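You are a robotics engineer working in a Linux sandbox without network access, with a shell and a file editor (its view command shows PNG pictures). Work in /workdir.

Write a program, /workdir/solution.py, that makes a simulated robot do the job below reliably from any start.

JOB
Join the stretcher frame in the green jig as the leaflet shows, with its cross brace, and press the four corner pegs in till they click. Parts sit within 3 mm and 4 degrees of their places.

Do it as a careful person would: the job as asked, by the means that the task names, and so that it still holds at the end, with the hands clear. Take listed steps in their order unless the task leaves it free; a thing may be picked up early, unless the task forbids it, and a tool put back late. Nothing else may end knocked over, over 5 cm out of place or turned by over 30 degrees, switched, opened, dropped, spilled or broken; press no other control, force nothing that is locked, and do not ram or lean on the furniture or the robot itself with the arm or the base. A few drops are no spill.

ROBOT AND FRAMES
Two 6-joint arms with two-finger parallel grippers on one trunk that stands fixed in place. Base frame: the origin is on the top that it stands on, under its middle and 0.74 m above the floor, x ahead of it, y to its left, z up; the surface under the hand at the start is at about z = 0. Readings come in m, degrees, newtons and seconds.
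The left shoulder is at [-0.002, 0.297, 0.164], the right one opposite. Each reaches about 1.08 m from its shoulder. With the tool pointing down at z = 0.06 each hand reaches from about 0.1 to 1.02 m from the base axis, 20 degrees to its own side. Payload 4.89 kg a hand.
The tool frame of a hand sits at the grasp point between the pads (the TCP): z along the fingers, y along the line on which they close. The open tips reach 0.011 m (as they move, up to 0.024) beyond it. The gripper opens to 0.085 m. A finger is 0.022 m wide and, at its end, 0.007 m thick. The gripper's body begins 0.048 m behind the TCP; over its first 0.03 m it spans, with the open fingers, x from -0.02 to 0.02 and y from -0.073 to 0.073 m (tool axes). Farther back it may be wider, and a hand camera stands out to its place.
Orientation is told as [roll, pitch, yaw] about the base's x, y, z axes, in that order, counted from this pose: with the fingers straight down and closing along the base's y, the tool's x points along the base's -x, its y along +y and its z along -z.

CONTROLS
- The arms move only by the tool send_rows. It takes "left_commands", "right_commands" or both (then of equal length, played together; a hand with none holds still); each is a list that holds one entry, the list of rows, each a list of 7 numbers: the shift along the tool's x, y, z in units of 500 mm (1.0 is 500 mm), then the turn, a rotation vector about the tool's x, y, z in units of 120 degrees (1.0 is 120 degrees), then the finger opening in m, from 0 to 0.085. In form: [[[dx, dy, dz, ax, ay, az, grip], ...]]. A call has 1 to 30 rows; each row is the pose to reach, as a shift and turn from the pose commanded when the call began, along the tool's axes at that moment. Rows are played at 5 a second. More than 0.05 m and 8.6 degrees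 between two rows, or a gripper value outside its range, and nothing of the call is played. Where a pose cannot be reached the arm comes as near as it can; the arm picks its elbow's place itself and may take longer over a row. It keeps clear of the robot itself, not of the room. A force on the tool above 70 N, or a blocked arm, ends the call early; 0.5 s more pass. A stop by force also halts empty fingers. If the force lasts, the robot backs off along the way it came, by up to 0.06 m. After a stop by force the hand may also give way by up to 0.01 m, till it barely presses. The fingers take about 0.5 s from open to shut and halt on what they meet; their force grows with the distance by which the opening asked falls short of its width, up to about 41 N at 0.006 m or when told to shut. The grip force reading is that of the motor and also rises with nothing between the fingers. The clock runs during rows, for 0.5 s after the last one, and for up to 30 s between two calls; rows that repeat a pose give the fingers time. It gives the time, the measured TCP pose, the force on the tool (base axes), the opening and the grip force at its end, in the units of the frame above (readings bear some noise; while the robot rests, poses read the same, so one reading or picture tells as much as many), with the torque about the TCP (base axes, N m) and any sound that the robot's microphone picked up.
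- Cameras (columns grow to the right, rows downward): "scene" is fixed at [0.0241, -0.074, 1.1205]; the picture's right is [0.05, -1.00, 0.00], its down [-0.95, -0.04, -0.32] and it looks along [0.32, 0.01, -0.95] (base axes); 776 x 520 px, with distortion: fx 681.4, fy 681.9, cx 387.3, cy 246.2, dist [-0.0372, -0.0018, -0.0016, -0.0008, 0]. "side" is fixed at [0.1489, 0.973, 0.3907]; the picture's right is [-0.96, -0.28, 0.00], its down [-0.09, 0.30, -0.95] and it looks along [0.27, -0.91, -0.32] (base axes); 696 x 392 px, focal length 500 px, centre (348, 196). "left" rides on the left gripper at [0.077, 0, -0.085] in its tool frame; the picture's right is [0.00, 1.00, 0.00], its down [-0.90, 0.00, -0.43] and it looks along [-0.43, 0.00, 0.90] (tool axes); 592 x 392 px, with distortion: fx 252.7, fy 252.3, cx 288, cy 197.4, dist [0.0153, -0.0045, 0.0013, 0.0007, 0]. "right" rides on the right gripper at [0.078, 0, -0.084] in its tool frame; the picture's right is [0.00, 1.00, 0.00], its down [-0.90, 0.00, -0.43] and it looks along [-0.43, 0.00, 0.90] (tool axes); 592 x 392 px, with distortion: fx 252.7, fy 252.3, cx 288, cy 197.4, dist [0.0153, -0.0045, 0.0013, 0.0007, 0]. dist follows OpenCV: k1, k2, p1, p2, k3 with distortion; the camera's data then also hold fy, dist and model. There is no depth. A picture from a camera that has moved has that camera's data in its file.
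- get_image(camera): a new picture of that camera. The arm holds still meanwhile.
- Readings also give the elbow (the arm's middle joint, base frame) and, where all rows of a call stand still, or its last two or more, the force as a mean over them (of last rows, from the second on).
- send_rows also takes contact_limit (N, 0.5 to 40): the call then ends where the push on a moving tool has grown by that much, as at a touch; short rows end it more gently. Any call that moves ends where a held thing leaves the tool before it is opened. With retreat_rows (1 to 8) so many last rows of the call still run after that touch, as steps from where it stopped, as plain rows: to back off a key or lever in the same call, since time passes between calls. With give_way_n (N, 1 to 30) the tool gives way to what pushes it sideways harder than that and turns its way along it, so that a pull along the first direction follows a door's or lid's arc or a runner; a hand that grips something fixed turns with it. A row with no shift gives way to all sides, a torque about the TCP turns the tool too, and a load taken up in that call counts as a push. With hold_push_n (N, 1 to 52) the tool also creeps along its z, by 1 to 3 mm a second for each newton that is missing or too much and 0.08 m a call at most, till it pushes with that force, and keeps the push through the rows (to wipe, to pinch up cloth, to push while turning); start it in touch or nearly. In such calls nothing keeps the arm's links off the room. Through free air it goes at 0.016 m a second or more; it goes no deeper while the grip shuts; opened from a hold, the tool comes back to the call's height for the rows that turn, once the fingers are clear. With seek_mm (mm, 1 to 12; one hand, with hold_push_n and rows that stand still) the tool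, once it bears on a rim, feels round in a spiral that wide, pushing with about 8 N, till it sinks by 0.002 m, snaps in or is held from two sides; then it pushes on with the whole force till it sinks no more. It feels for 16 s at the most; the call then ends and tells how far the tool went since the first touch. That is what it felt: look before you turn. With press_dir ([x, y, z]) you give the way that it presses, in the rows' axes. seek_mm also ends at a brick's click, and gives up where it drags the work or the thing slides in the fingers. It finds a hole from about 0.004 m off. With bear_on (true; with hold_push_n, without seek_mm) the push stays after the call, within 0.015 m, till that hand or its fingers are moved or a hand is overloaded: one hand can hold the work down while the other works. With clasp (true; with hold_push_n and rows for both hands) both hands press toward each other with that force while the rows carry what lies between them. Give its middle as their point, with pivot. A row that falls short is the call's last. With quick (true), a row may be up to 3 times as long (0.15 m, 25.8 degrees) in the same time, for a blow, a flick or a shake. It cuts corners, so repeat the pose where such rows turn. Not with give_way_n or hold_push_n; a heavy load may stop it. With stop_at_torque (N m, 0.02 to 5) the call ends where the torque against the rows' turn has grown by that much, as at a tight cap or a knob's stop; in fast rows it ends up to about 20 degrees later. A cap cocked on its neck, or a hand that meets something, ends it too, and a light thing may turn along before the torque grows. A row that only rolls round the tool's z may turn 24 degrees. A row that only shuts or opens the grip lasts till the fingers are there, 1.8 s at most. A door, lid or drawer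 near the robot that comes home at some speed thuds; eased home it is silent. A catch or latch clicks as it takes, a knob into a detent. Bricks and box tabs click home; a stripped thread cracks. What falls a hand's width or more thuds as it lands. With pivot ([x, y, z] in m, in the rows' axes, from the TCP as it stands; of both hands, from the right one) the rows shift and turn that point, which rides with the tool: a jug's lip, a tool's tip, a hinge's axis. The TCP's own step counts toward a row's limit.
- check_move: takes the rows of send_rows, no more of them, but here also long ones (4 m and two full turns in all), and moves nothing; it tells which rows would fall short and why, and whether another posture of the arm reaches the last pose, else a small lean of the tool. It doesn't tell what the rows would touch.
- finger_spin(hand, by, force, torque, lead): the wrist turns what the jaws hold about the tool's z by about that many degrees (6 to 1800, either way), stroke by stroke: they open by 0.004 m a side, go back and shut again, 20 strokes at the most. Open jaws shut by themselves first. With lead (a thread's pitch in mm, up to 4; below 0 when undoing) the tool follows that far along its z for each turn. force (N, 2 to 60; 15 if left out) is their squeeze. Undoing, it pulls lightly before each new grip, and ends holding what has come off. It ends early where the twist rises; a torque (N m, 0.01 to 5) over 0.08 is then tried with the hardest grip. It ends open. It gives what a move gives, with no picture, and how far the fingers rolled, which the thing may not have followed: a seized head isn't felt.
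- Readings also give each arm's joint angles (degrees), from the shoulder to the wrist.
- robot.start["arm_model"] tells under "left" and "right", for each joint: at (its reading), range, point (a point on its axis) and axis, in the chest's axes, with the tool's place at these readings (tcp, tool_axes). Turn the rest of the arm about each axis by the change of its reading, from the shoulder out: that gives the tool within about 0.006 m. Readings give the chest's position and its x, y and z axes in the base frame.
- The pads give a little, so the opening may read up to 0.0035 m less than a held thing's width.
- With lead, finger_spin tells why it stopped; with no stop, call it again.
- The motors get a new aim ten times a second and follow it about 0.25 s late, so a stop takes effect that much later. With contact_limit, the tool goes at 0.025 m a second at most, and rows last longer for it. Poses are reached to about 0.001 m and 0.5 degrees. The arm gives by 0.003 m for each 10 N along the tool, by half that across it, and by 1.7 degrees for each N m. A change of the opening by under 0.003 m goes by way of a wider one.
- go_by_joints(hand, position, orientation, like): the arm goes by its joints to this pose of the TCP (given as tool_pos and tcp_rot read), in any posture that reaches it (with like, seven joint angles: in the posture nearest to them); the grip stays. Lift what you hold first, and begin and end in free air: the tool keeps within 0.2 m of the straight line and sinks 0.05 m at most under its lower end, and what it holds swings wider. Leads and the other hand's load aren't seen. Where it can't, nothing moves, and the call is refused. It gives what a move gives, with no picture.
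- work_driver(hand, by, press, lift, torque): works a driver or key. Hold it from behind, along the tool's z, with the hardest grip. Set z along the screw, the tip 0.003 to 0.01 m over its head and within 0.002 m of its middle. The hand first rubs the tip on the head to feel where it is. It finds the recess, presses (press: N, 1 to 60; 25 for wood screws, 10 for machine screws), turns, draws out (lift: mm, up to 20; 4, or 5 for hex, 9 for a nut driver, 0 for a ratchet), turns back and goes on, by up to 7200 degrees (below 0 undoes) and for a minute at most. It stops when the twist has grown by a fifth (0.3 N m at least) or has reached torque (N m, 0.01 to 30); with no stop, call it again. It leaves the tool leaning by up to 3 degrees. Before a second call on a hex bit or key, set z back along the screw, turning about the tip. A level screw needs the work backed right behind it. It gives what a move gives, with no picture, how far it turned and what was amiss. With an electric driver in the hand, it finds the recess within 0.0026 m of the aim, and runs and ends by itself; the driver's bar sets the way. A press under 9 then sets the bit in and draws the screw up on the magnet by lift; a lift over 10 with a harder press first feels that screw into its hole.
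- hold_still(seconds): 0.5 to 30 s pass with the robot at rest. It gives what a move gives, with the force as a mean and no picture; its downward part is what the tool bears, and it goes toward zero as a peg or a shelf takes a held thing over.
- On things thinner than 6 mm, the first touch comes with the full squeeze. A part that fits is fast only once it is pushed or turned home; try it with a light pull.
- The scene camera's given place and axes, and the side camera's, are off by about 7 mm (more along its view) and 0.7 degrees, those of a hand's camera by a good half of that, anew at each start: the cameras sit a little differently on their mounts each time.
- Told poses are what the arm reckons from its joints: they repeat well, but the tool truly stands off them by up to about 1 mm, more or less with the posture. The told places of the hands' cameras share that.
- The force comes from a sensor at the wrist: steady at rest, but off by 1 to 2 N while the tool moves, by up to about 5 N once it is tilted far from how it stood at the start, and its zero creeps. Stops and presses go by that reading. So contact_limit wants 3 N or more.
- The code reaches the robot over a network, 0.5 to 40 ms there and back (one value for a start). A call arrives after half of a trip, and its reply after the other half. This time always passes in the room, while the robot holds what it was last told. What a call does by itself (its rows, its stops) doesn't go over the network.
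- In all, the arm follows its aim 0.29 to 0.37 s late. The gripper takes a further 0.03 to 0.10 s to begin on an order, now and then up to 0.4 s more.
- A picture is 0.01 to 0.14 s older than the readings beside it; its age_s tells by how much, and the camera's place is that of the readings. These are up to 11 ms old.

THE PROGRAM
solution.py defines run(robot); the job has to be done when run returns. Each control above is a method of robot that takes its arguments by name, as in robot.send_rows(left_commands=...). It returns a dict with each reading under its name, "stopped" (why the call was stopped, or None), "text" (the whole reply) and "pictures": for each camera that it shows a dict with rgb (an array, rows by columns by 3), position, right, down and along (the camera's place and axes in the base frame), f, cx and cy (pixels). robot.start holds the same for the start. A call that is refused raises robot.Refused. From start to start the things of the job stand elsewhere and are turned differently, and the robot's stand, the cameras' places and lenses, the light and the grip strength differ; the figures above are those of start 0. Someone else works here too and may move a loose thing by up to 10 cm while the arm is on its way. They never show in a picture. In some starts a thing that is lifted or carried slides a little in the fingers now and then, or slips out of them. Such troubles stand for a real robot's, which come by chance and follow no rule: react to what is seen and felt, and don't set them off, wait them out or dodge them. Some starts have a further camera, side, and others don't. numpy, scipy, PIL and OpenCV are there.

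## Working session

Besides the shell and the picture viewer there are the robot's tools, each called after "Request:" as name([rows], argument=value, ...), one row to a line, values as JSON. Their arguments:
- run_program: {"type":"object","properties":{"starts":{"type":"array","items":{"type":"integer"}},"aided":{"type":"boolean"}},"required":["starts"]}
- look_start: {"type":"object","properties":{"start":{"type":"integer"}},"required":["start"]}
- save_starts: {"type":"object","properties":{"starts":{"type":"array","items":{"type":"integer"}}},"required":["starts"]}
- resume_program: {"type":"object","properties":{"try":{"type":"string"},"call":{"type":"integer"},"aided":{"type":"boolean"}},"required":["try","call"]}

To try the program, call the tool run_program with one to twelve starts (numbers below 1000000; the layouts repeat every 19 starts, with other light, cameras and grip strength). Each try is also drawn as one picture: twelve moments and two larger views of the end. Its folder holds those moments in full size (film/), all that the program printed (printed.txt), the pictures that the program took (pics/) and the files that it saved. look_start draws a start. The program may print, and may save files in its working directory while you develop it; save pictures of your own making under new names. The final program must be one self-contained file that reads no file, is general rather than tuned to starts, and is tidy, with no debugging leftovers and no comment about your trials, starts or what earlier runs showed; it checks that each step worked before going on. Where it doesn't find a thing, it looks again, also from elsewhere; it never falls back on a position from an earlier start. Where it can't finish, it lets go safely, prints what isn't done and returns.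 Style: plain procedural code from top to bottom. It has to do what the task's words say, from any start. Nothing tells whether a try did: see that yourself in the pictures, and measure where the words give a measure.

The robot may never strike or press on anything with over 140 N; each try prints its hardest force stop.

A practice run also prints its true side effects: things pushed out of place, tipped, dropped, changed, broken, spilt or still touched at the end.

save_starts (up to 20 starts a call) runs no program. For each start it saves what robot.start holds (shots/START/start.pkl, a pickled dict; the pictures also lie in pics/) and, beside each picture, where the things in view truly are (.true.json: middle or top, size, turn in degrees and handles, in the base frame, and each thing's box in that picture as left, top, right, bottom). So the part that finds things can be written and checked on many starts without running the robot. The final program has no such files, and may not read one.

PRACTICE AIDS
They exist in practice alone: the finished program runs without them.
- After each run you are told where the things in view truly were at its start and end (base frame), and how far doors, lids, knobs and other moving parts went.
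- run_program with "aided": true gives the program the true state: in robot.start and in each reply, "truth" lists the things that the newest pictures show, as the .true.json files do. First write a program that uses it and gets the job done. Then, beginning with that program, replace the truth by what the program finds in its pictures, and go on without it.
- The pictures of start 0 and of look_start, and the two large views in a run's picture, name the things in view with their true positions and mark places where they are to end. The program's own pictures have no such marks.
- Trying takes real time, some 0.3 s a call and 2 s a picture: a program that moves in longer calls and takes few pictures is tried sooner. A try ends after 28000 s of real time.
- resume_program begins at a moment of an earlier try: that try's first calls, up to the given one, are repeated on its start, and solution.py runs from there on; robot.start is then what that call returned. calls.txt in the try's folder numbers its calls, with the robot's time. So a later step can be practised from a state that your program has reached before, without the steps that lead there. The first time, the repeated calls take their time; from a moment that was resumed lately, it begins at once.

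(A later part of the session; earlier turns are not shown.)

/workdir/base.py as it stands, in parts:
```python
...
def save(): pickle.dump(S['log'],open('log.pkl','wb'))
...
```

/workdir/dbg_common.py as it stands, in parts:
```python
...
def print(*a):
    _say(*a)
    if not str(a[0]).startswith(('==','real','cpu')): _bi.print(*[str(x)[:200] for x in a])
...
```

```bash
cd /workdir && cat > tmp/s1020.py <<'E'
import sys,glob,os
from PIL import Image, ImageDraw
d='/workdir/runs/042_start1020/pics/'
names='122_right 126_right 128_right 151_right 156_left 159_left 163_left 168_left 176_left 190_left 195_right 198_left 201_left 204_left 207_right 212_left 228_left 232_right 236_left 239_left 242_left 245_right 251_left 267_left 271_left 274_left 277_left 282_right 286_right 295_left'.split()
names=names[4:]
W,H=395,262
sheet=Image.new('RGB',(W*5,H*6))
for i,n in enumerate(names):
    im=Image.open(d+n+'.png').convert('RGB').resize((W,H))
    ImageDraw.Draw(im).text((4,4),n,fill=(255,0,0))
    sheet.paste(im,((i%5)*W,(i//5)*H))
sheet.save('/workdir/tmp/a.png')
E
python tmp/s1020.py; cat src/p7*.py
```

```text
# ---------------------------------------------------------------- picking up, passing on, putting down
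# The pose of a held part is relative to the tool.

PADS = shift(z=0.017)
SLIDES = np.array([shift(x / 1000, 0, z / 1000) @ PADS @ turn("y", angle) @ inverse(PADS)
                   for x, z, angle in product(range(-30, 31, 3), range(-9, 13, 3), range(-30, 31, 3))])
BAR_IN_HAND = np.array([0.002, 0.0003, 0.001, 0.003, 0.015, 0.003])
PEG_IN_HAND = np.array([0.001, 0.0003, 0.0006, 0.003, 0.012, 0.003])


def is_gripping(world, hand, width):
    return -0.004 < finger_gap(world, hand) - width < 0.003


def grip(world, hand, part, width):
    """Shuts the fingers on the part, or opens them again if it is not between them."""
    opening = world.opening[hand]
    set_opening(world, hand, 0)
    if not is_gripping(world, hand, width):
        dbg("grip gap", finger_gap(world, hand), width)
        set_opening(world, hand, opening)
        raise Setback("the fingers did not get the %s" % part.shape.name)
    world.held[hand] = Record(shape=part.shape, pose=inverse(tool_pose(world, hand)) @ part.pose, width=width,
                              tries=part.tries, failures=0)


def let_go(world, hand, opening):
    """Opens the fingers, and returns the part with the pose in which it was left."""
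    held, world.held[hand] = world.held[hand], None
    part = thing(held.shape, tool_pose(world, hand) @ held.pose)
    part.tries = held.tries
    set_opening(world, hand, opening)
    return part


def grasp_of(held):
    return Record(pose=inverse(held.pose), width=held.width, cost=0.0)


def squared(place):
    """A held part's pose, centred between the pads and flat against them."""
    axis = place[:3, np.abs(place[1, :3]).argmax()]
    rotation = Rotation.align_vectors([(0, 1, 0)], [axis * np.sign(axis[1])])[0].as_matrix()
    return pose(place[:3, 3] * (1, 0, 1), rotation @ place[:3, :3])


def fit_in_hand(view, held):
    """Fits the part from where it sat and from where it may have slid to. Returns the best share and pose."""
    shape, slid, fits = held.shape.close_up, view.pose @ SLIDES @ squared(held.pose), []
    for guess in [view.pose @ squared(held.pose), *slid[np.argsort(-rough_scores([view], shape, slid))[:4]]]:
        part, pads = thing(shape, guess), Record(pose=view.pose @ PADS)
        adjust([view], [part], [], [([pads, part], PEG_IN_HAND if shape is PEG else BAR_IN_HAND)], (6, 4, 3, 2, 2))
        share, count = agreement([view], part, [])
        share = share * count / (count + 3) + (0 if fits else 0.12 if shape is PEG else 0.05)
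        place = inverse(view.pose) @ part.pose
        distance, angle = apart(inverse(place) @ PADS, inverse(held.pose) @ PADS)
        fits.append((share - (shape is PEG) * min(12 * distance + 0.004 * angle, 0.2), share, place))
    dbg("held", view.number, np.round([f[1] for f in fits], 2), count, tw(max(fits, key=lambda fit: fit[0])[2] @ inverse(held.pose), PADS))
    return max(fits, key=lambda fit: fit[0])[1:]


def measure_held(world, hand):
    """Finds how the part sits between the fingers, and returns a picture from where the tool stands.

    Edges behind the part can mimic a slide, so one counts only if it shows from a little aside too.
    """
    held, start = world.held[hand], tool_pose(world, hand)
    asides = start @ np.array([shift(x, y, -0.03) for x, y in product((-0.012, 0.012), repeat=2)])
    asides = asides[np.argsort(-spare_room(world, hand, postures_for(hand, asides), meeting=True).min(axis=0))]
    views, places = [], [squared(held.pose)]
    for aside in asides:
        views.append(take_view(world, hand, close=True))
        if not is_gripping(world, hand, held.width):
            raise Setback("the %s has slipped" % held.shape.name)
        share, place = fit_in_hand(views[-1], held)
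        changes = [apart(inverse(place) @ PADS, inverse(other) @ PADS) for other in places]
        if (share > (0.6 if len(views) == 1 else 0.5)
                and any(distance < 0.0025 and angle < 3 for distance, angle in changes)):
            held.pose = place
            if len(views) > 1:
                move_freely(world, hand, start)
            return views[0]
        places.append(place)
        move_freely(world, hand, aside if len(views) < len(asides) else start)
    raise Setback("the %s cannot be made out between the fingers" % held.shape.name)


def rise(world, hand):
    """Draws the tool up to where it can travel."""
    if move_straight(world, hand, over(tool_pose(world, hand)), step=0.015):
        raise Setback("the %s hand was stopped: %s" % (hand, world.readings["stopped"]))


def rise_both(world):
    for hand in HANDS:
        if tool_pose(world, hand)[2, 3] < TRAVEL_HEIGHT + 0.035:
            rise(world, hand)


def drag_clear(world, part):
    """Slides a part that cannot be gripped where it lies to where it has more room."""
    drag = plan_drag(world, part)
    hand, start, way = drag.hand, drag.tool, shift(*drag.way)
    dbg("drag", part.shape.name, part.pose[:3, 3], drag.way, hand, start[:3, 3], start[:3, 2].round(2), "cost %.1f" % drag.cost)
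    set_opening(world, hand, 0)
    travel(world, hand, over(start), [start, way @ start])
    if part.shape is PEG:
        move_freely(world, hand, start)
        move_straight(world, hand, way @ start, step=0.01, contact_limit=8)
    elif move_straight(world, hand, shift(z=-0.011) @ start, step=0.02, contact_limit=TOUCH):
        start = tool_pose(world, hand)
        play(world, hand, [start] * 4 + poses_between(start, way @ start, 0.005),
             hold_push_n=5, press_dir=(-start[2, :3]).tolist())
    dbg("dragged", (tool_pose(world, hand) - start)[:3, 3], world.readings[hand + "_ft_force"])
    part.pose = shift(*(tool_pose(world, hand) - start)[:2, 3]) @ part.pose
    rise(world, hand)


def pick_up(world, part, pick):
    """Checks from above that the part is still there, grips it and lifts it."""
    hand, grasp, part.pose = pick.hand, pick.grasp.pose, pick.pose
    dbg("pick", part.shape.name, part.pose[:3, 3], part.pose[2, :3].round(2), "fit %.2f" % part.fit, hand, "cost %.1f" % pick.cost, pick.opening)
    set_opening(world, hand, pick.opening)
    travel(world, hand, over(part.pose @ grasp), [part.pose @ grasp])
    before = part.pose  # dbg(
    share, count = refit([take_view(world, hand)], part, known_things(world, part), lying_spread(part) * 0.1, (4, 3, 2))
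    dbg("hover %.2f" % share, count, tw(inverse(before) @ part.pose))
    if share < 0.45 and count > 12:
        raise Setback("the %s is no longer where it was" % part.shape.name)
    move_exactly(world, hand, over(part.pose @ grasp))
    move_freely(world, hand, part.pose @ grasp)
    grip(world, hand, part, pick.grasp.width)
    world.loose = [other for other in world.loose if other is not part]
    rise(world, hand)


def hand_over(world, giver, meeting):
    """The other hand takes the part with a grasp in which it can be joined."""
    taker, held, back = OTHER[giver], world.held[giver], shift(z=-MEETING_GAP)
    giving = meeting.pose @ inverse(held.pose)
    dbg("meet", meeting.pose[:3, 3], postures_for(giver, giving).round(), postures_for(taker, meeting.pose @ meeting.taken).round())
    travel(world, giver, giving @ back, [giving])
    world.opening[taker] = meeting.width + 0.014
    go_to_posture(world, taker, postures_for(taker, meeting.pose @ meeting.taken @ back)[0])
    try:
        move_freely(world, giver, giving)
        measure_held(world, giver)
        part = thing(held.shape, tool_pose(world, giver) @ held.pose)
        part.tries, fingers = held.tries, gripper_thing(tool_pose(world, giver), held.width)
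        for gap in (0.03, 0.0):
            before = part.pose  # dbg(
            view = take_view(world, taker, close=True)
            refit([view], part, [fingers], ANY_WAY * 0.12, (6, 4, 3, 2))
            dbg("taker sees", np.round(agreement([view], part, [fingers]), 2), tw(inverse(before) @ part.pose))
            move_freely(world, taker, part.pose @ meeting.taken @ shift(z=-gap))
        grip(world, taker, part, meeting.width)
        dbg("forces", world.readings["left_ft_force"], world.readings["right_ft_force"])
        let_go(world, giver, held.width + 0.012)
    finally:
        for hand in sorted(HANDS, key=lambda hand: world.held[hand] is not None):
            move_straight(world, hand, tool_pose(world, hand) @ back, step=0.015)
    go_to_posture(world, giver, RESTING)


def free_places(world, shape, stance):
    """Poses in which the shape would rest, turned like the stance, with room round it."""
    corners = apply(stance, shape.surface)
    footprint = surface_points([box(*(np.abs(corners[:, :2]).max(axis=0) + 0.012), 0)], 0.016)
    spots = np.array([world.board.pose @ shift(x, y, z) @ turn("z", angle) for x, y, z, angle in
                      product(np.arange(-0.1, 0.21, 0.05), np.arange(-0.5, 0.56, 0.05),
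                              (0, -BOARD_HEIGHT), range(0, 360, 45))])
    points = apply(spots, footprint)
    free = (on_the_table(world, points) & (np.abs(distance_to_things(points, known_things(world))) < 0.002)
            & (distance_to_things(points + 0.012 * UP, known_things(world)) > 0.011)).all(axis=1)
    spots = spots[free][np.argsort(length(spots[free][:, :3, 3] - world.jig.pose[:3, 3]), kind="stable")[:60]]
    return spots @ shift(z=-corners[:, 2].min()) @ stance


def put_down(world, hand):
    """Lays the held part on a free spot, the right way up if the grasp allows."""
    held = world.held[hand]
    as_held = pose(rotation=(DOWN @ held.pose)[:3, :3])
    for stance in [turn("x", roll) for roll in (0, 90, 180, 270)] + [as_held]:
        places = free_places(world, held.shape, stance)[::3 if held.shape is PEG else 1]
        access = len(places) and best_access(world, hand, held.shape, grasp_of(held), places, known_things(world))
        if access:
            tool = access.pose @ access.grasp.pose
            dbg("put down at", access.pose[:3, 3], access.pose[2, :3])
            travel(world, hand, over(tool), [tool])
            move_straight(world, hand, shift(z=-0.003) @ tool, step=0.02, contact_limit=3)
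            world.loose.append(let_go(world, hand, access.opening))
            return rise(world, hand)
    raise Setback("there is no place to put the %s down" % held.shape.name)


def recover(world):
    """After a setback: notes what has left the fingers and brings the hands up."""
    world.readings = world.robot.hold_still(seconds=1.0)
    for hand in HANDS:
        if world.held[hand] and not is_gripping(world, hand, world.held[hand].width):
            part = let_go(world, hand, world.held[hand].width + 0.012)
            world.lost.append(part)
            world.frame_in_doubt = bool(world.joined)
            print("The %s has left the fingers." % part.shape.name)
    rise_both(world)
```

View /workdir/tmp/a.png

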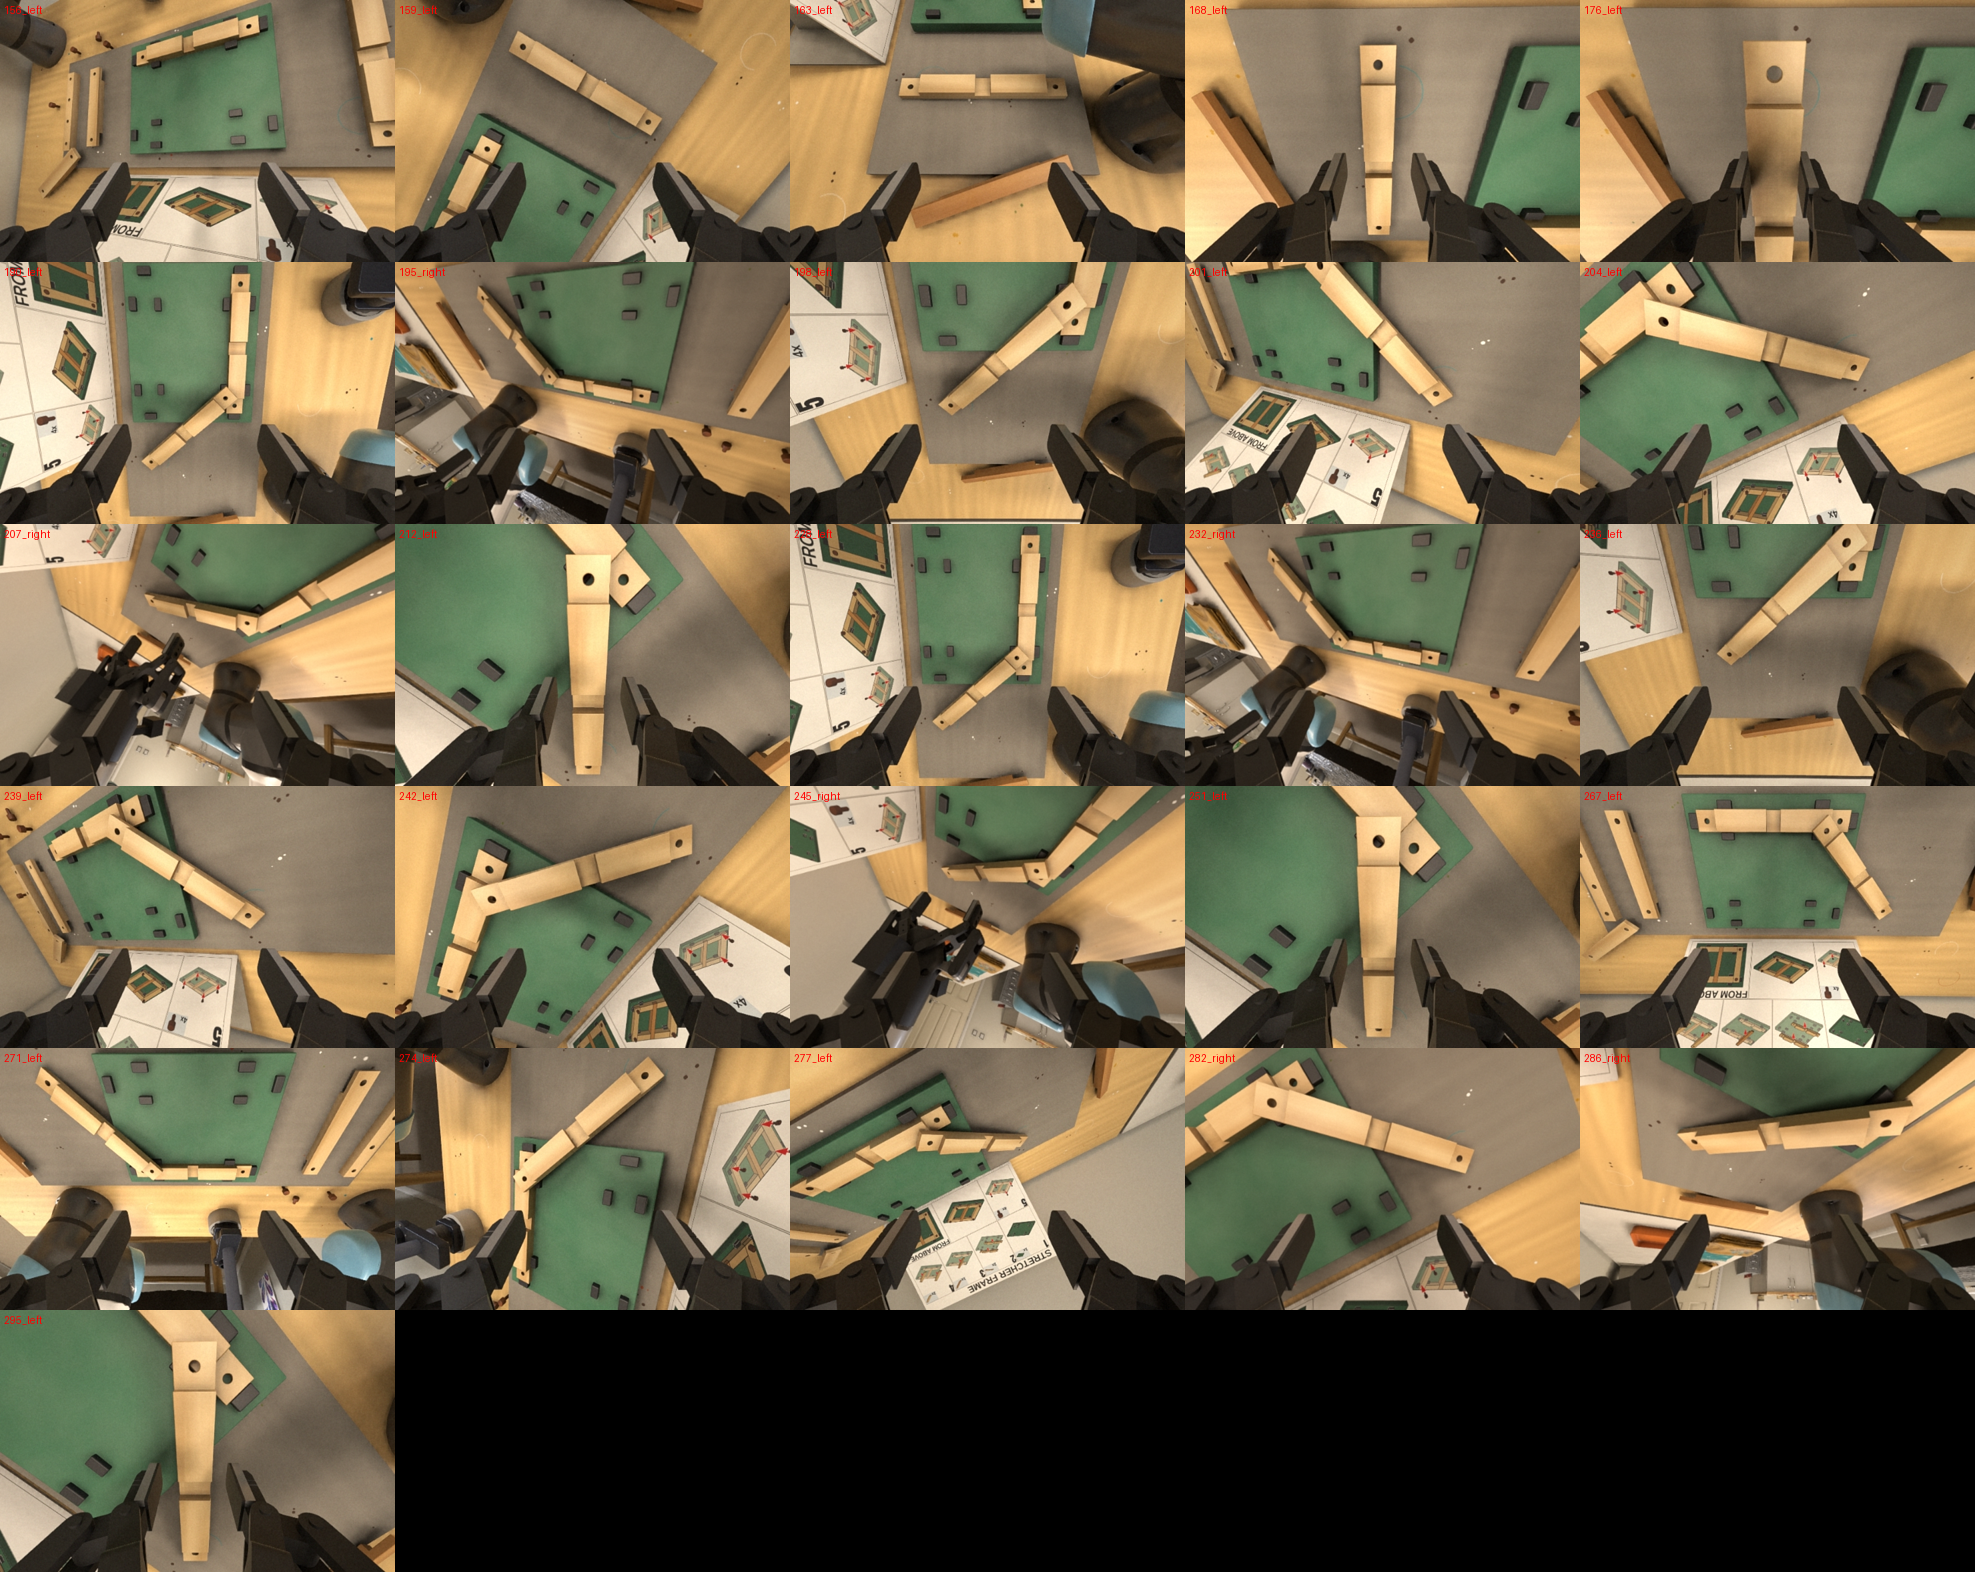

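```bash
cd /workdir && cat > tmp/s1015.py <<'E'
import sys,glob,os
from PIL import Image, ImageDraw
d='/workdir/runs/042_start1015/pics/'
names=[os.path.basename(f)[:-4] for f in sorted(glob.glob(d+'*.png'))]
print(names[:70])
names=names[22:52]
W,H=395,262
sheet=Image.new('RGB',(W*5,H*6))
for i,n in enumerate(names):
    im=Image.open(d+n+'.png').convert('RGB').resize((W,H))
    ImageDraw.Draw(im).text((4,4),n,fill=(255,0,0))
    sheet.paste(im,((i%5)*W,(i//5)*H))
sheet.save('/workdir/tmp/a.png')
E
python tmp/s1015.py; cat src/p8*.py
```

```text
['000_left', '000_right', '000_scene', '000_side', '009_left', '011_left', '015_right', '017_right', '020_scene', '025_left', '030_left', '036_left', '041_left', '049_right', '054_right', '060_right', '065_right', '069_left', '074_left', '078_right', '083_right', '095_left', '099_left', '100_scene', '104_left', '107_left', '112_left', '120_left', '122_left', '124_left', '126_left', '130_left', '132_left', '134_left', '136_left', '140_left', '142_left', '144_left', '146_left', '159_left', '163_left', '168_left', '176_left', '179_left', '181_left', '204_left', '207_right', '210_left', '215_left', '219_left', '227_left', '230_left', '232_left', '255_left', '259_left', '263_left', '269_left', '273_left', '281_left', '286_left', '288_left', '311_left', '315_left', '318_left', '322_left', '331_right', '338_right', '341_right', '343_right', '366_right']
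# ---------------------------------------------------------------- joining the frame

MOST_IDLE_STEPS, MOST_FAILURES, HOVER, PEG_STANDING = 40, 3, 0.022, 0.0085
SEATS = {LONG_BAR.name: [shift(0, y * (CORNER_Y + 0.0001), BAR_HEIGHT / 2) for y in (-1, 1)],
         BRACE.name: [shift(0, 0, BAR_HEIGHT / 2) @ turn("z", 90)],
         SHORT_BAR.name: [shift(x * CORNER_X, 0, BAR_HEIGHT / 2) @ turn("z", 90) for x in (-1, 1)],
         PEG.name: [shift(x * CORNER_X, y * CORNER_Y, BAR_HEIGHT) for x, y in product((-1, 1), repeat=2)]}
JOINTS = {LONG_BAR.name: (-CORNER_X - 0.0002, 0, CORNER_X + 0.0002), SHORT_BAR.name: (-CORNER_Y, CORNER_Y)}
FRAME_FROM_CLOSE = np.array([0.004, 0.004, 0.0006, 0.003, 0.003, 0.02])
IN_ITS_SEAT = np.array([0.0006, 0.0006, FIXED, FIXED, FIXED, 0.005])
BAR_NUDGES = ((0, 0), (0.7, 0), (-0.7, 0), (0, 0.7), (0, -0.7), (1, 1), (-1, -1), (1, -1), (-1, 1))
PEG_FORCES = (14, 19, 26)
PEG_NUDGES = ((0, 0), (1.2, 0), (-1.2, 0), (0, 1), (0, -1), (2.4, 0), (-2.4, 0))


def free_seats(world, shape):
    """The seats for that shape, relative to the jig, in which no part sits yet."""
    return [seat for seat in SEATS[shape.name] if not any(part.seat is seat for part in world.joined)]


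def next_shape(world):
    return next((shape for shape, _ in PART_COUNTS if free_seats(world, shape)), None)


def is_seated(world, part, seat, may_stand=0.0):
    """Whether the part is in the seat, or at most by may_stand above it."""
    error = to_twist(nearest_turn(inverse(world.jig.pose @ seat) @ part.pose, np.eye(4)))
    error[2] -= np.clip(error[2], 0, may_stand)
    if part.shape is PEG:
        return length(error[:3]) < 0.0025 and part.pose[2, 2] > 0.985
    return length(error[:3]) < 0.0025 and np.degrees(length(error[3:] * (0.5, 1, 1))) < 2.5


def landing(frame, shape, seat):
    """The seat's pose, moved to suit the bars that are there. The frame is the jig and the joined parts."""
    if shape is LONG_BAR:
        return frame[0].pose @ seat
    back = inverse(frame[0].pose @ seat)
    joints = np.array([apply(back @ bar.pose, (x, 0, 0)) for bar in frame for x in JOINTS.get(bar.shape.name, ())])
    ends = [joints[length(joints[:, :2] - (x, 0)) < 0.01].mean(axis=0)
            for x in ((0,) if shape is PEG else (-CORNER_Y, CORNER_Y))]
    skew = np.degrees((ends[-1][1] - ends[0][1]) / (2 * CORNER_Y))
    return frame[0].pose @ seat @ shift(*np.mean(ends, axis=0)[:2]) @ turn("z", skew)


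def follow_the_jig(world):
    """Brings the pose of the jig, with all that is in it, up to date. Returns two close views of it."""
    frame, wider = [world.jig, *world.joined], []
    for _ in range(3):
        views = look_from_two_sides(world, patch(world.jig.pose, 0.125, 0.1), 0.19)
        adjust(views, frame, frame + world.loose, [(frame, ON_ITS_FACE * 0.3)], (6, 4, 3, 2))
        dbg("jig", views[0].number, world.jig.pose[:3, 3], "%.1f" % heading(world.jig.pose), np.round(agreement(views, world.jig, frame + world.loose), 2))
        if agreement(views, world.jig, frame + world.loose)[0] > 0.5:
            return views
        wider += [*views, look_at(world, patch(world.jig.pose, 0.25, 0.25), 0.35, views), *views_from_overhead(world)]
        moved = nearest_turn(find_jig(wider).pose, world.jig.pose) @ inverse(world.jig.pose)
        for item in frame:
            item.pose = moved @ item.pose
        adjust(wider, [world.jig], frame, [(frame, ON_ITS_FACE)], (14, 9, 6, 4, 3, 2))
    raise Setback("the jig cannot be made out")


def tool_for(world, hand, place):
    """The tool's pose that brings the held part to the place, provided that there is room for it."""
    held = world.held[hand]
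    tool = place @ inverse(held.pose)
    release = shift(z=PEG_STANDING * (held.shape is PEG)) @ tool
    if np.isinf(access_costs(world, hand, held.shape, grasp_of(held), release[None], known_things(world))[0][0]):
        raise Setback("the %s has slid in the fingers" % held.shape.name)
    return tool


def aim(world, hand, seat, spin):
    """Hovers over the seat till part and frame line up in one picture. Returns the tool's pose for the seat."""
    held = world.held[hand]
    for _ in range(4):
        view = measure_held(world, hand)
        frame = [thing(item.shape, item.pose) for item in (world.jig, *world.joined)]
        others = [*frame, *world.loose, thing(held.shape, view.pose @ held.pose)]
        adjust([view], frame, others, [(frame, FRAME_FROM_CLOSE)], (6, 4, 3, 2))
        dbg("frame", tw(inverse(world.jig.pose) @ frame[0].pose), np.round([agreement([view], item, others) for item in frame], 2).tolist())
        matches = np.array([agreement([view], item, others) for item in frame])
        if matches[:, 0] @ matches[:, 1] < 0.5 * matches[:, 1].sum() or apart(frame[0].pose, world.jig.pose)[0] > 0.003:
            world.frame_in_doubt = True
            raise Setback("the jig is not where it was")
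        if held.shape is PEG:
            adjust([view], frame[1:], others, [([bar], IN_ITS_SEAT) for bar in frame if bar.shape is SHORT_BAR], (3, 2))
        tool = tool_for(world, hand, landing(frame, held.shape, seat) @ spin)
        distance, angle = apart(view.pose, shift(z=HOVER) @ tool)
        dbg("correction", tw(inverse(view.pose) @ shift(z=HOVER) @ tool))
        move_exactly(world, hand, shift(z=HOVER) @ tool)
        if distance < 0.003 and angle < 1.5:
            return tool
    raise Setback("the %s does not line up" % held.shape.name)


def lower(world, hand, tool, force):
    """Lowers the tool to the pose, or till it meets that force. Returns how far above the pose it ends."""
    move_straight(world, hand, shift(z=-0.002) @ tool, step=0.003, contact_limit=force)
    dbg("lowered", ((tool_pose(world, hand) - tool)[:3, 3] * 1000).round(1), world.readings[hand + "_ft_force"], world.readings[hand + "_moment"], str(world.readings["stopped"])[:18], world.readings.get("heard"))
    if world.held[hand] and not is_gripping(world, hand, world.held[hand].width):
        raise Setback("the %s has slipped" % world.held[hand].shape.name)
    return tool_pose(world, hand)[2, 3] - tool[2, 3]


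def set_in(world, hand, seat, spin):
    """Lowers the held part into its seat, trying a little to each side where it meets a rim."""
    held = world.held[hand]
    for ahead, aside in PEG_NUDGES if held.shape is PEG else BAR_NUDGES:
        measure_held(world, hand)
        move_freely(world, hand, shift(z=HOVER) @ tool_for(world, hand, world.jig.pose @ seat @ spin))
        tool = aim(world, hand, seat, spin)
        tool = pose((ahead * np.cross(UP, tool[:3, 1]) + aside * tool[:3, 1]) / 1000) @ tool
        move_exactly(world, hand, shift(z=HOVER - 0.003) @ tool)
        force, may_stand = (8, 0.0105) if held.shape is PEG else (TOUCH, 0.0035)
        if lower(world, hand, tool, force) < may_stand:
            return
        rise(world, hand)
    world.frame_in_doubt, held.failures = True, MOST_FAILURES
    raise Setback("the %s does not go into its seat" % held.shape.name)


def press_home(world, part):
    """Presses on the part with closed fingers. Tells whether it clicks or is felt to be all the way down."""
    is_peg = part.shape is PEG
    top = (0, 0, HEAD_HEIGHT) if is_peg else (0.03 * (part.shape is LONG_BAR), 0, BAR_HEIGHT / 2)
    press = plan_press(world, apply(part.pose, [top]), (0, -12, 12), known_things(world, part))
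    if press is None:
        raise Setback("no hand can press on the %s" % part.shape.name)
    hand, tool = press.hand, press.tool
    set_opening(world, hand, 0)
    travel(world, hand, over(tool), [tool])
    move_exactly(world, hand, shift(z=0.016 if is_peg else HOVER) @ tool)
    for force in PEG_FORCES if is_peg else (TOUCH,):
        world.heard = ""
        height = lower(world, hand, shift(z=-0.008) @ tool, force) - 0.008
        part.clicked = is_peg and (part.clicked or "snap" in world.heard)
        is_down = -0.003 < height < (0.0005 if is_peg else 0.0016)
        if part.clicked or (is_down and force != PEG_FORCES[0]):
            break
        move_straight(world, hand, shift(z=height + 0.006) @ tool)
    rise(world, hand)
    return part.clicked or is_down


def add_to_frame(world, part, seat):
    """Notes that the part sits in that seat, and presses it home."""
    place = landing([world.jig, *world.joined], part.shape, seat)
    part.pose, part.seat = nearest_turn(place, part.pose), seat
    part.clicked, part.home = part.shape is PEG and "snap" in world.heard, False
    world.loose = [other for other in world.loose if other is not part]
    world.joined.append(part)
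    world.frame_in_doubt, world.refused = True, {hand: [] for hand in HANDS}
    rise_both(world)
    part.home = press_home(world, part)


def join_held(world, hand, seat, access):
    spin = pose(rotation=(inverse(world.jig.pose @ seat) @ access.pose)[:3, :3])
    tool, world.heard = world.jig.pose @ seat @ spin @ access.grasp.pose, ""
    dbg("place", hand, seat[:3, 3], "cost %.1f" % access.cost, access.opening, postures_for(hand, tool).round())
    travel(world, hand, over(tool), [tool])
    set_in(world, hand, seat, spin)
    add_to_frame(world, let_go(world, hand, access.opening), seat)


def is_pinned(world, part):
    """Whether a peg has clicked home at the part."""
    return any(peg.clicked and box_distance(apply(inverse(part.pose), peg.pose[:3, 3]), part.shape.bounds[None]) < 0.005
               for peg in world.joined)


def check_frame(world):
    """Measures the joined parts from two sides. One that is not in its seat counts as loose again."""
    for hand in HANDS:
        if world.held[hand]:
            step_aside(world, hand, RESTING)
    views, frame = follow_the_jig(world), [world.jig, *world.joined]
    adjust(views, frame, frame + world.loose, [([view], POSE_SPREAD * 2) for view in views], (3, 2))
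    for part in world.joined[::-1]:
        trial, others = thing(part.shape, part.pose), known_things(world, part)
        share, _ = refit(views, trial, others, ANY_WAY * 0.2, (6, 4, 3, 2))
        seat = world.jig.pose @ part.seat  # dbg(
        dbg("check", views[0].number, part.shape.name, "%.2f" % share, _, tw(inverse(seat) @ nearest_turn(trial.pose, seat)))
        if not (is_pinned(world, part) or part.home and share > 0.45 and is_seated(world, trial, part.seat)):
            world.joined, part.pose = [other for other in world.joined if other is not part], trial.pose
            world.loose.append(part)
            print("A %s is not in its seat." % part.shape.name)
        elif part.shape is not PEG:
            refit(views, part, others, IN_ITS_SEAT * (3, 3, 1, 1, 1, 3), (3, 2))
    world.frame_in_doubt = False


def lies_in_the_jig(world, part):
    points = apply(inverse(world.jig.pose) @ part.pose, part.shape.surface)
    return box_distance(points, box(0.13, 0.105, (0, 0.1))[None]).min() < 0


def fetch_part(world, shape, seats, places):
    """Picks up a part of that shape, or first one that lies in the jig in the way."""
    wanted = [part for part in world.loose if part.shape is shape or lies_in_the_jig(world, part)]
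    if not wanted:
        return search_everywhere(world, shape)
    part = look_closely(world, min(wanted, key=lambda part: part.tries - 100 * lies_in_the_jig(world, part)
                                   + length(part.pose[:3, 3] - world.jig.pose[:3, 3])))
    if part is None:
        return None
    for seat in seats:
        if part.shape is shape and is_seated(world, part, seat, 0.011 * (shape is PEG)) and part.tries % 4 in (1, 2):
            world.heard = ""
            return add_to_frame(world, part, seat)
    due_to_drag = part.tries % 4 == 0 and not lies_in_the_jig(world, part)
    for _ in range(6):
        pick = None if due_to_drag else plan_pick(world, part, places if part.shape is shape else [])
        try:
            return pick_up(world, part, pick) if pick else drag_clear(world, part)
        except NoWay:
            continue
    raise Setback("no arm has a way to the %s" % part.shape.name)


def take_next_step(world, shape):
    """Fetches a part of that shape, or brings the one that is held nearer to being joined."""
    seats = free_seats(world, shape)
    places = [world.jig.pose @ seat @ shift(z=PEG_STANDING * (shape is PEG)) for seat in seats]
    hand = next((hand for hand in HANDS if world.held[hand]), None)
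    if hand is None and world.lost:
        return search_for_lost(world)
    if hand is None:
        return fetch_part(world, shape, seats, places)
    held = world.held[hand]
    held.failures += 1
    if held.shape is not shape or held.failures > MOST_FAILURES:
        return put_down(world, hand)
    measure_held(world, hand)
    access = best_access(world, hand, shape, grasp_of(held), places, known_things(world))
    if access:
        return join_held(world, hand, seats[access.place], access)
    takings = accesses(world, OTHER[hand], shape, places, known_things(world))
    meeting = plan_meeting(world, hand, shape, grasp_of(held), takings, held.failures - 1)
    return hand_over(world, hand, meeting) if meeting else put_down(world, hand)


def withdraw(world):
    """Lays down what is still held, and takes both hands away from the work."""
    for hand in HANDS * 2:
        try:
            rise_both(world)
            if world.held[hand]:
                put_down(world, hand)
            go_to_rest(world, hand)
        except (Setback, world.robot.Refused) as trouble:
            print("While withdrawing: %s." % trouble)


def run(robot):
    """Surveys the table and joins the parts in the leaflet's order, checking the frame after each one."""
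    world = Record(robot=robot, readings=robot.start, opening=dict.fromkeys(HANDS, WIDE_OPEN),
                   held=dict.fromkeys(HANDS), heard="", joined=[], loose=[], lost=[], leaflet=None,
                   room_margin=ROOM_MARGIN, refused={hand: [] for hand in HANDS}, surveyed=False,
                   frame_in_doubt=False, idle_steps=0)
    world.mounts = {camera: told_mount(world, camera) for camera in (*HANDS, "scene")}
    restore(world)  # dbg(
    troubled, most_joined = False, 0
    while world.idle_steps < MOST_IDLE_STEPS:
        world.idle_steps = 0 if len(world.joined) > most_joined else world.idle_steps + 1
        most_joined = max(most_joined, len(world.joined))
        checkpoint(world)  # dbg(
        try:
            if troubled:
                recover(world)
            troubled = False
            if not world.surveyed:
                survey(world, learn_the_room(world), 0.3)
                world.surveyed = True
            elif world.frame_in_doubt:
                check_frame(world)
            elif next_shape(world):
                take_next_step(world, next_shape(world))
            else:
                break
        except (Setback, robot.Refused, ValueError) as trouble:
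            print("Setback: %s." % trouble)
            dbg(_tb.format_exc() if not isinstance(trouble, Setback) else "")
            troubled = True
    withdraw(world)
    for shape, count in PART_COUNTS:
        if free_seats(world, shape):
            print("Not done: %d of %d %ss not joined." % (len(free_seats(world, shape)), count, shape.name))
    if world.frame_in_doubt:
        print("Not done: the joined parts could not be checked.")
    elif not next_shape(world):
        print("The frame is joined, and its four pegs are pressed home.")
```

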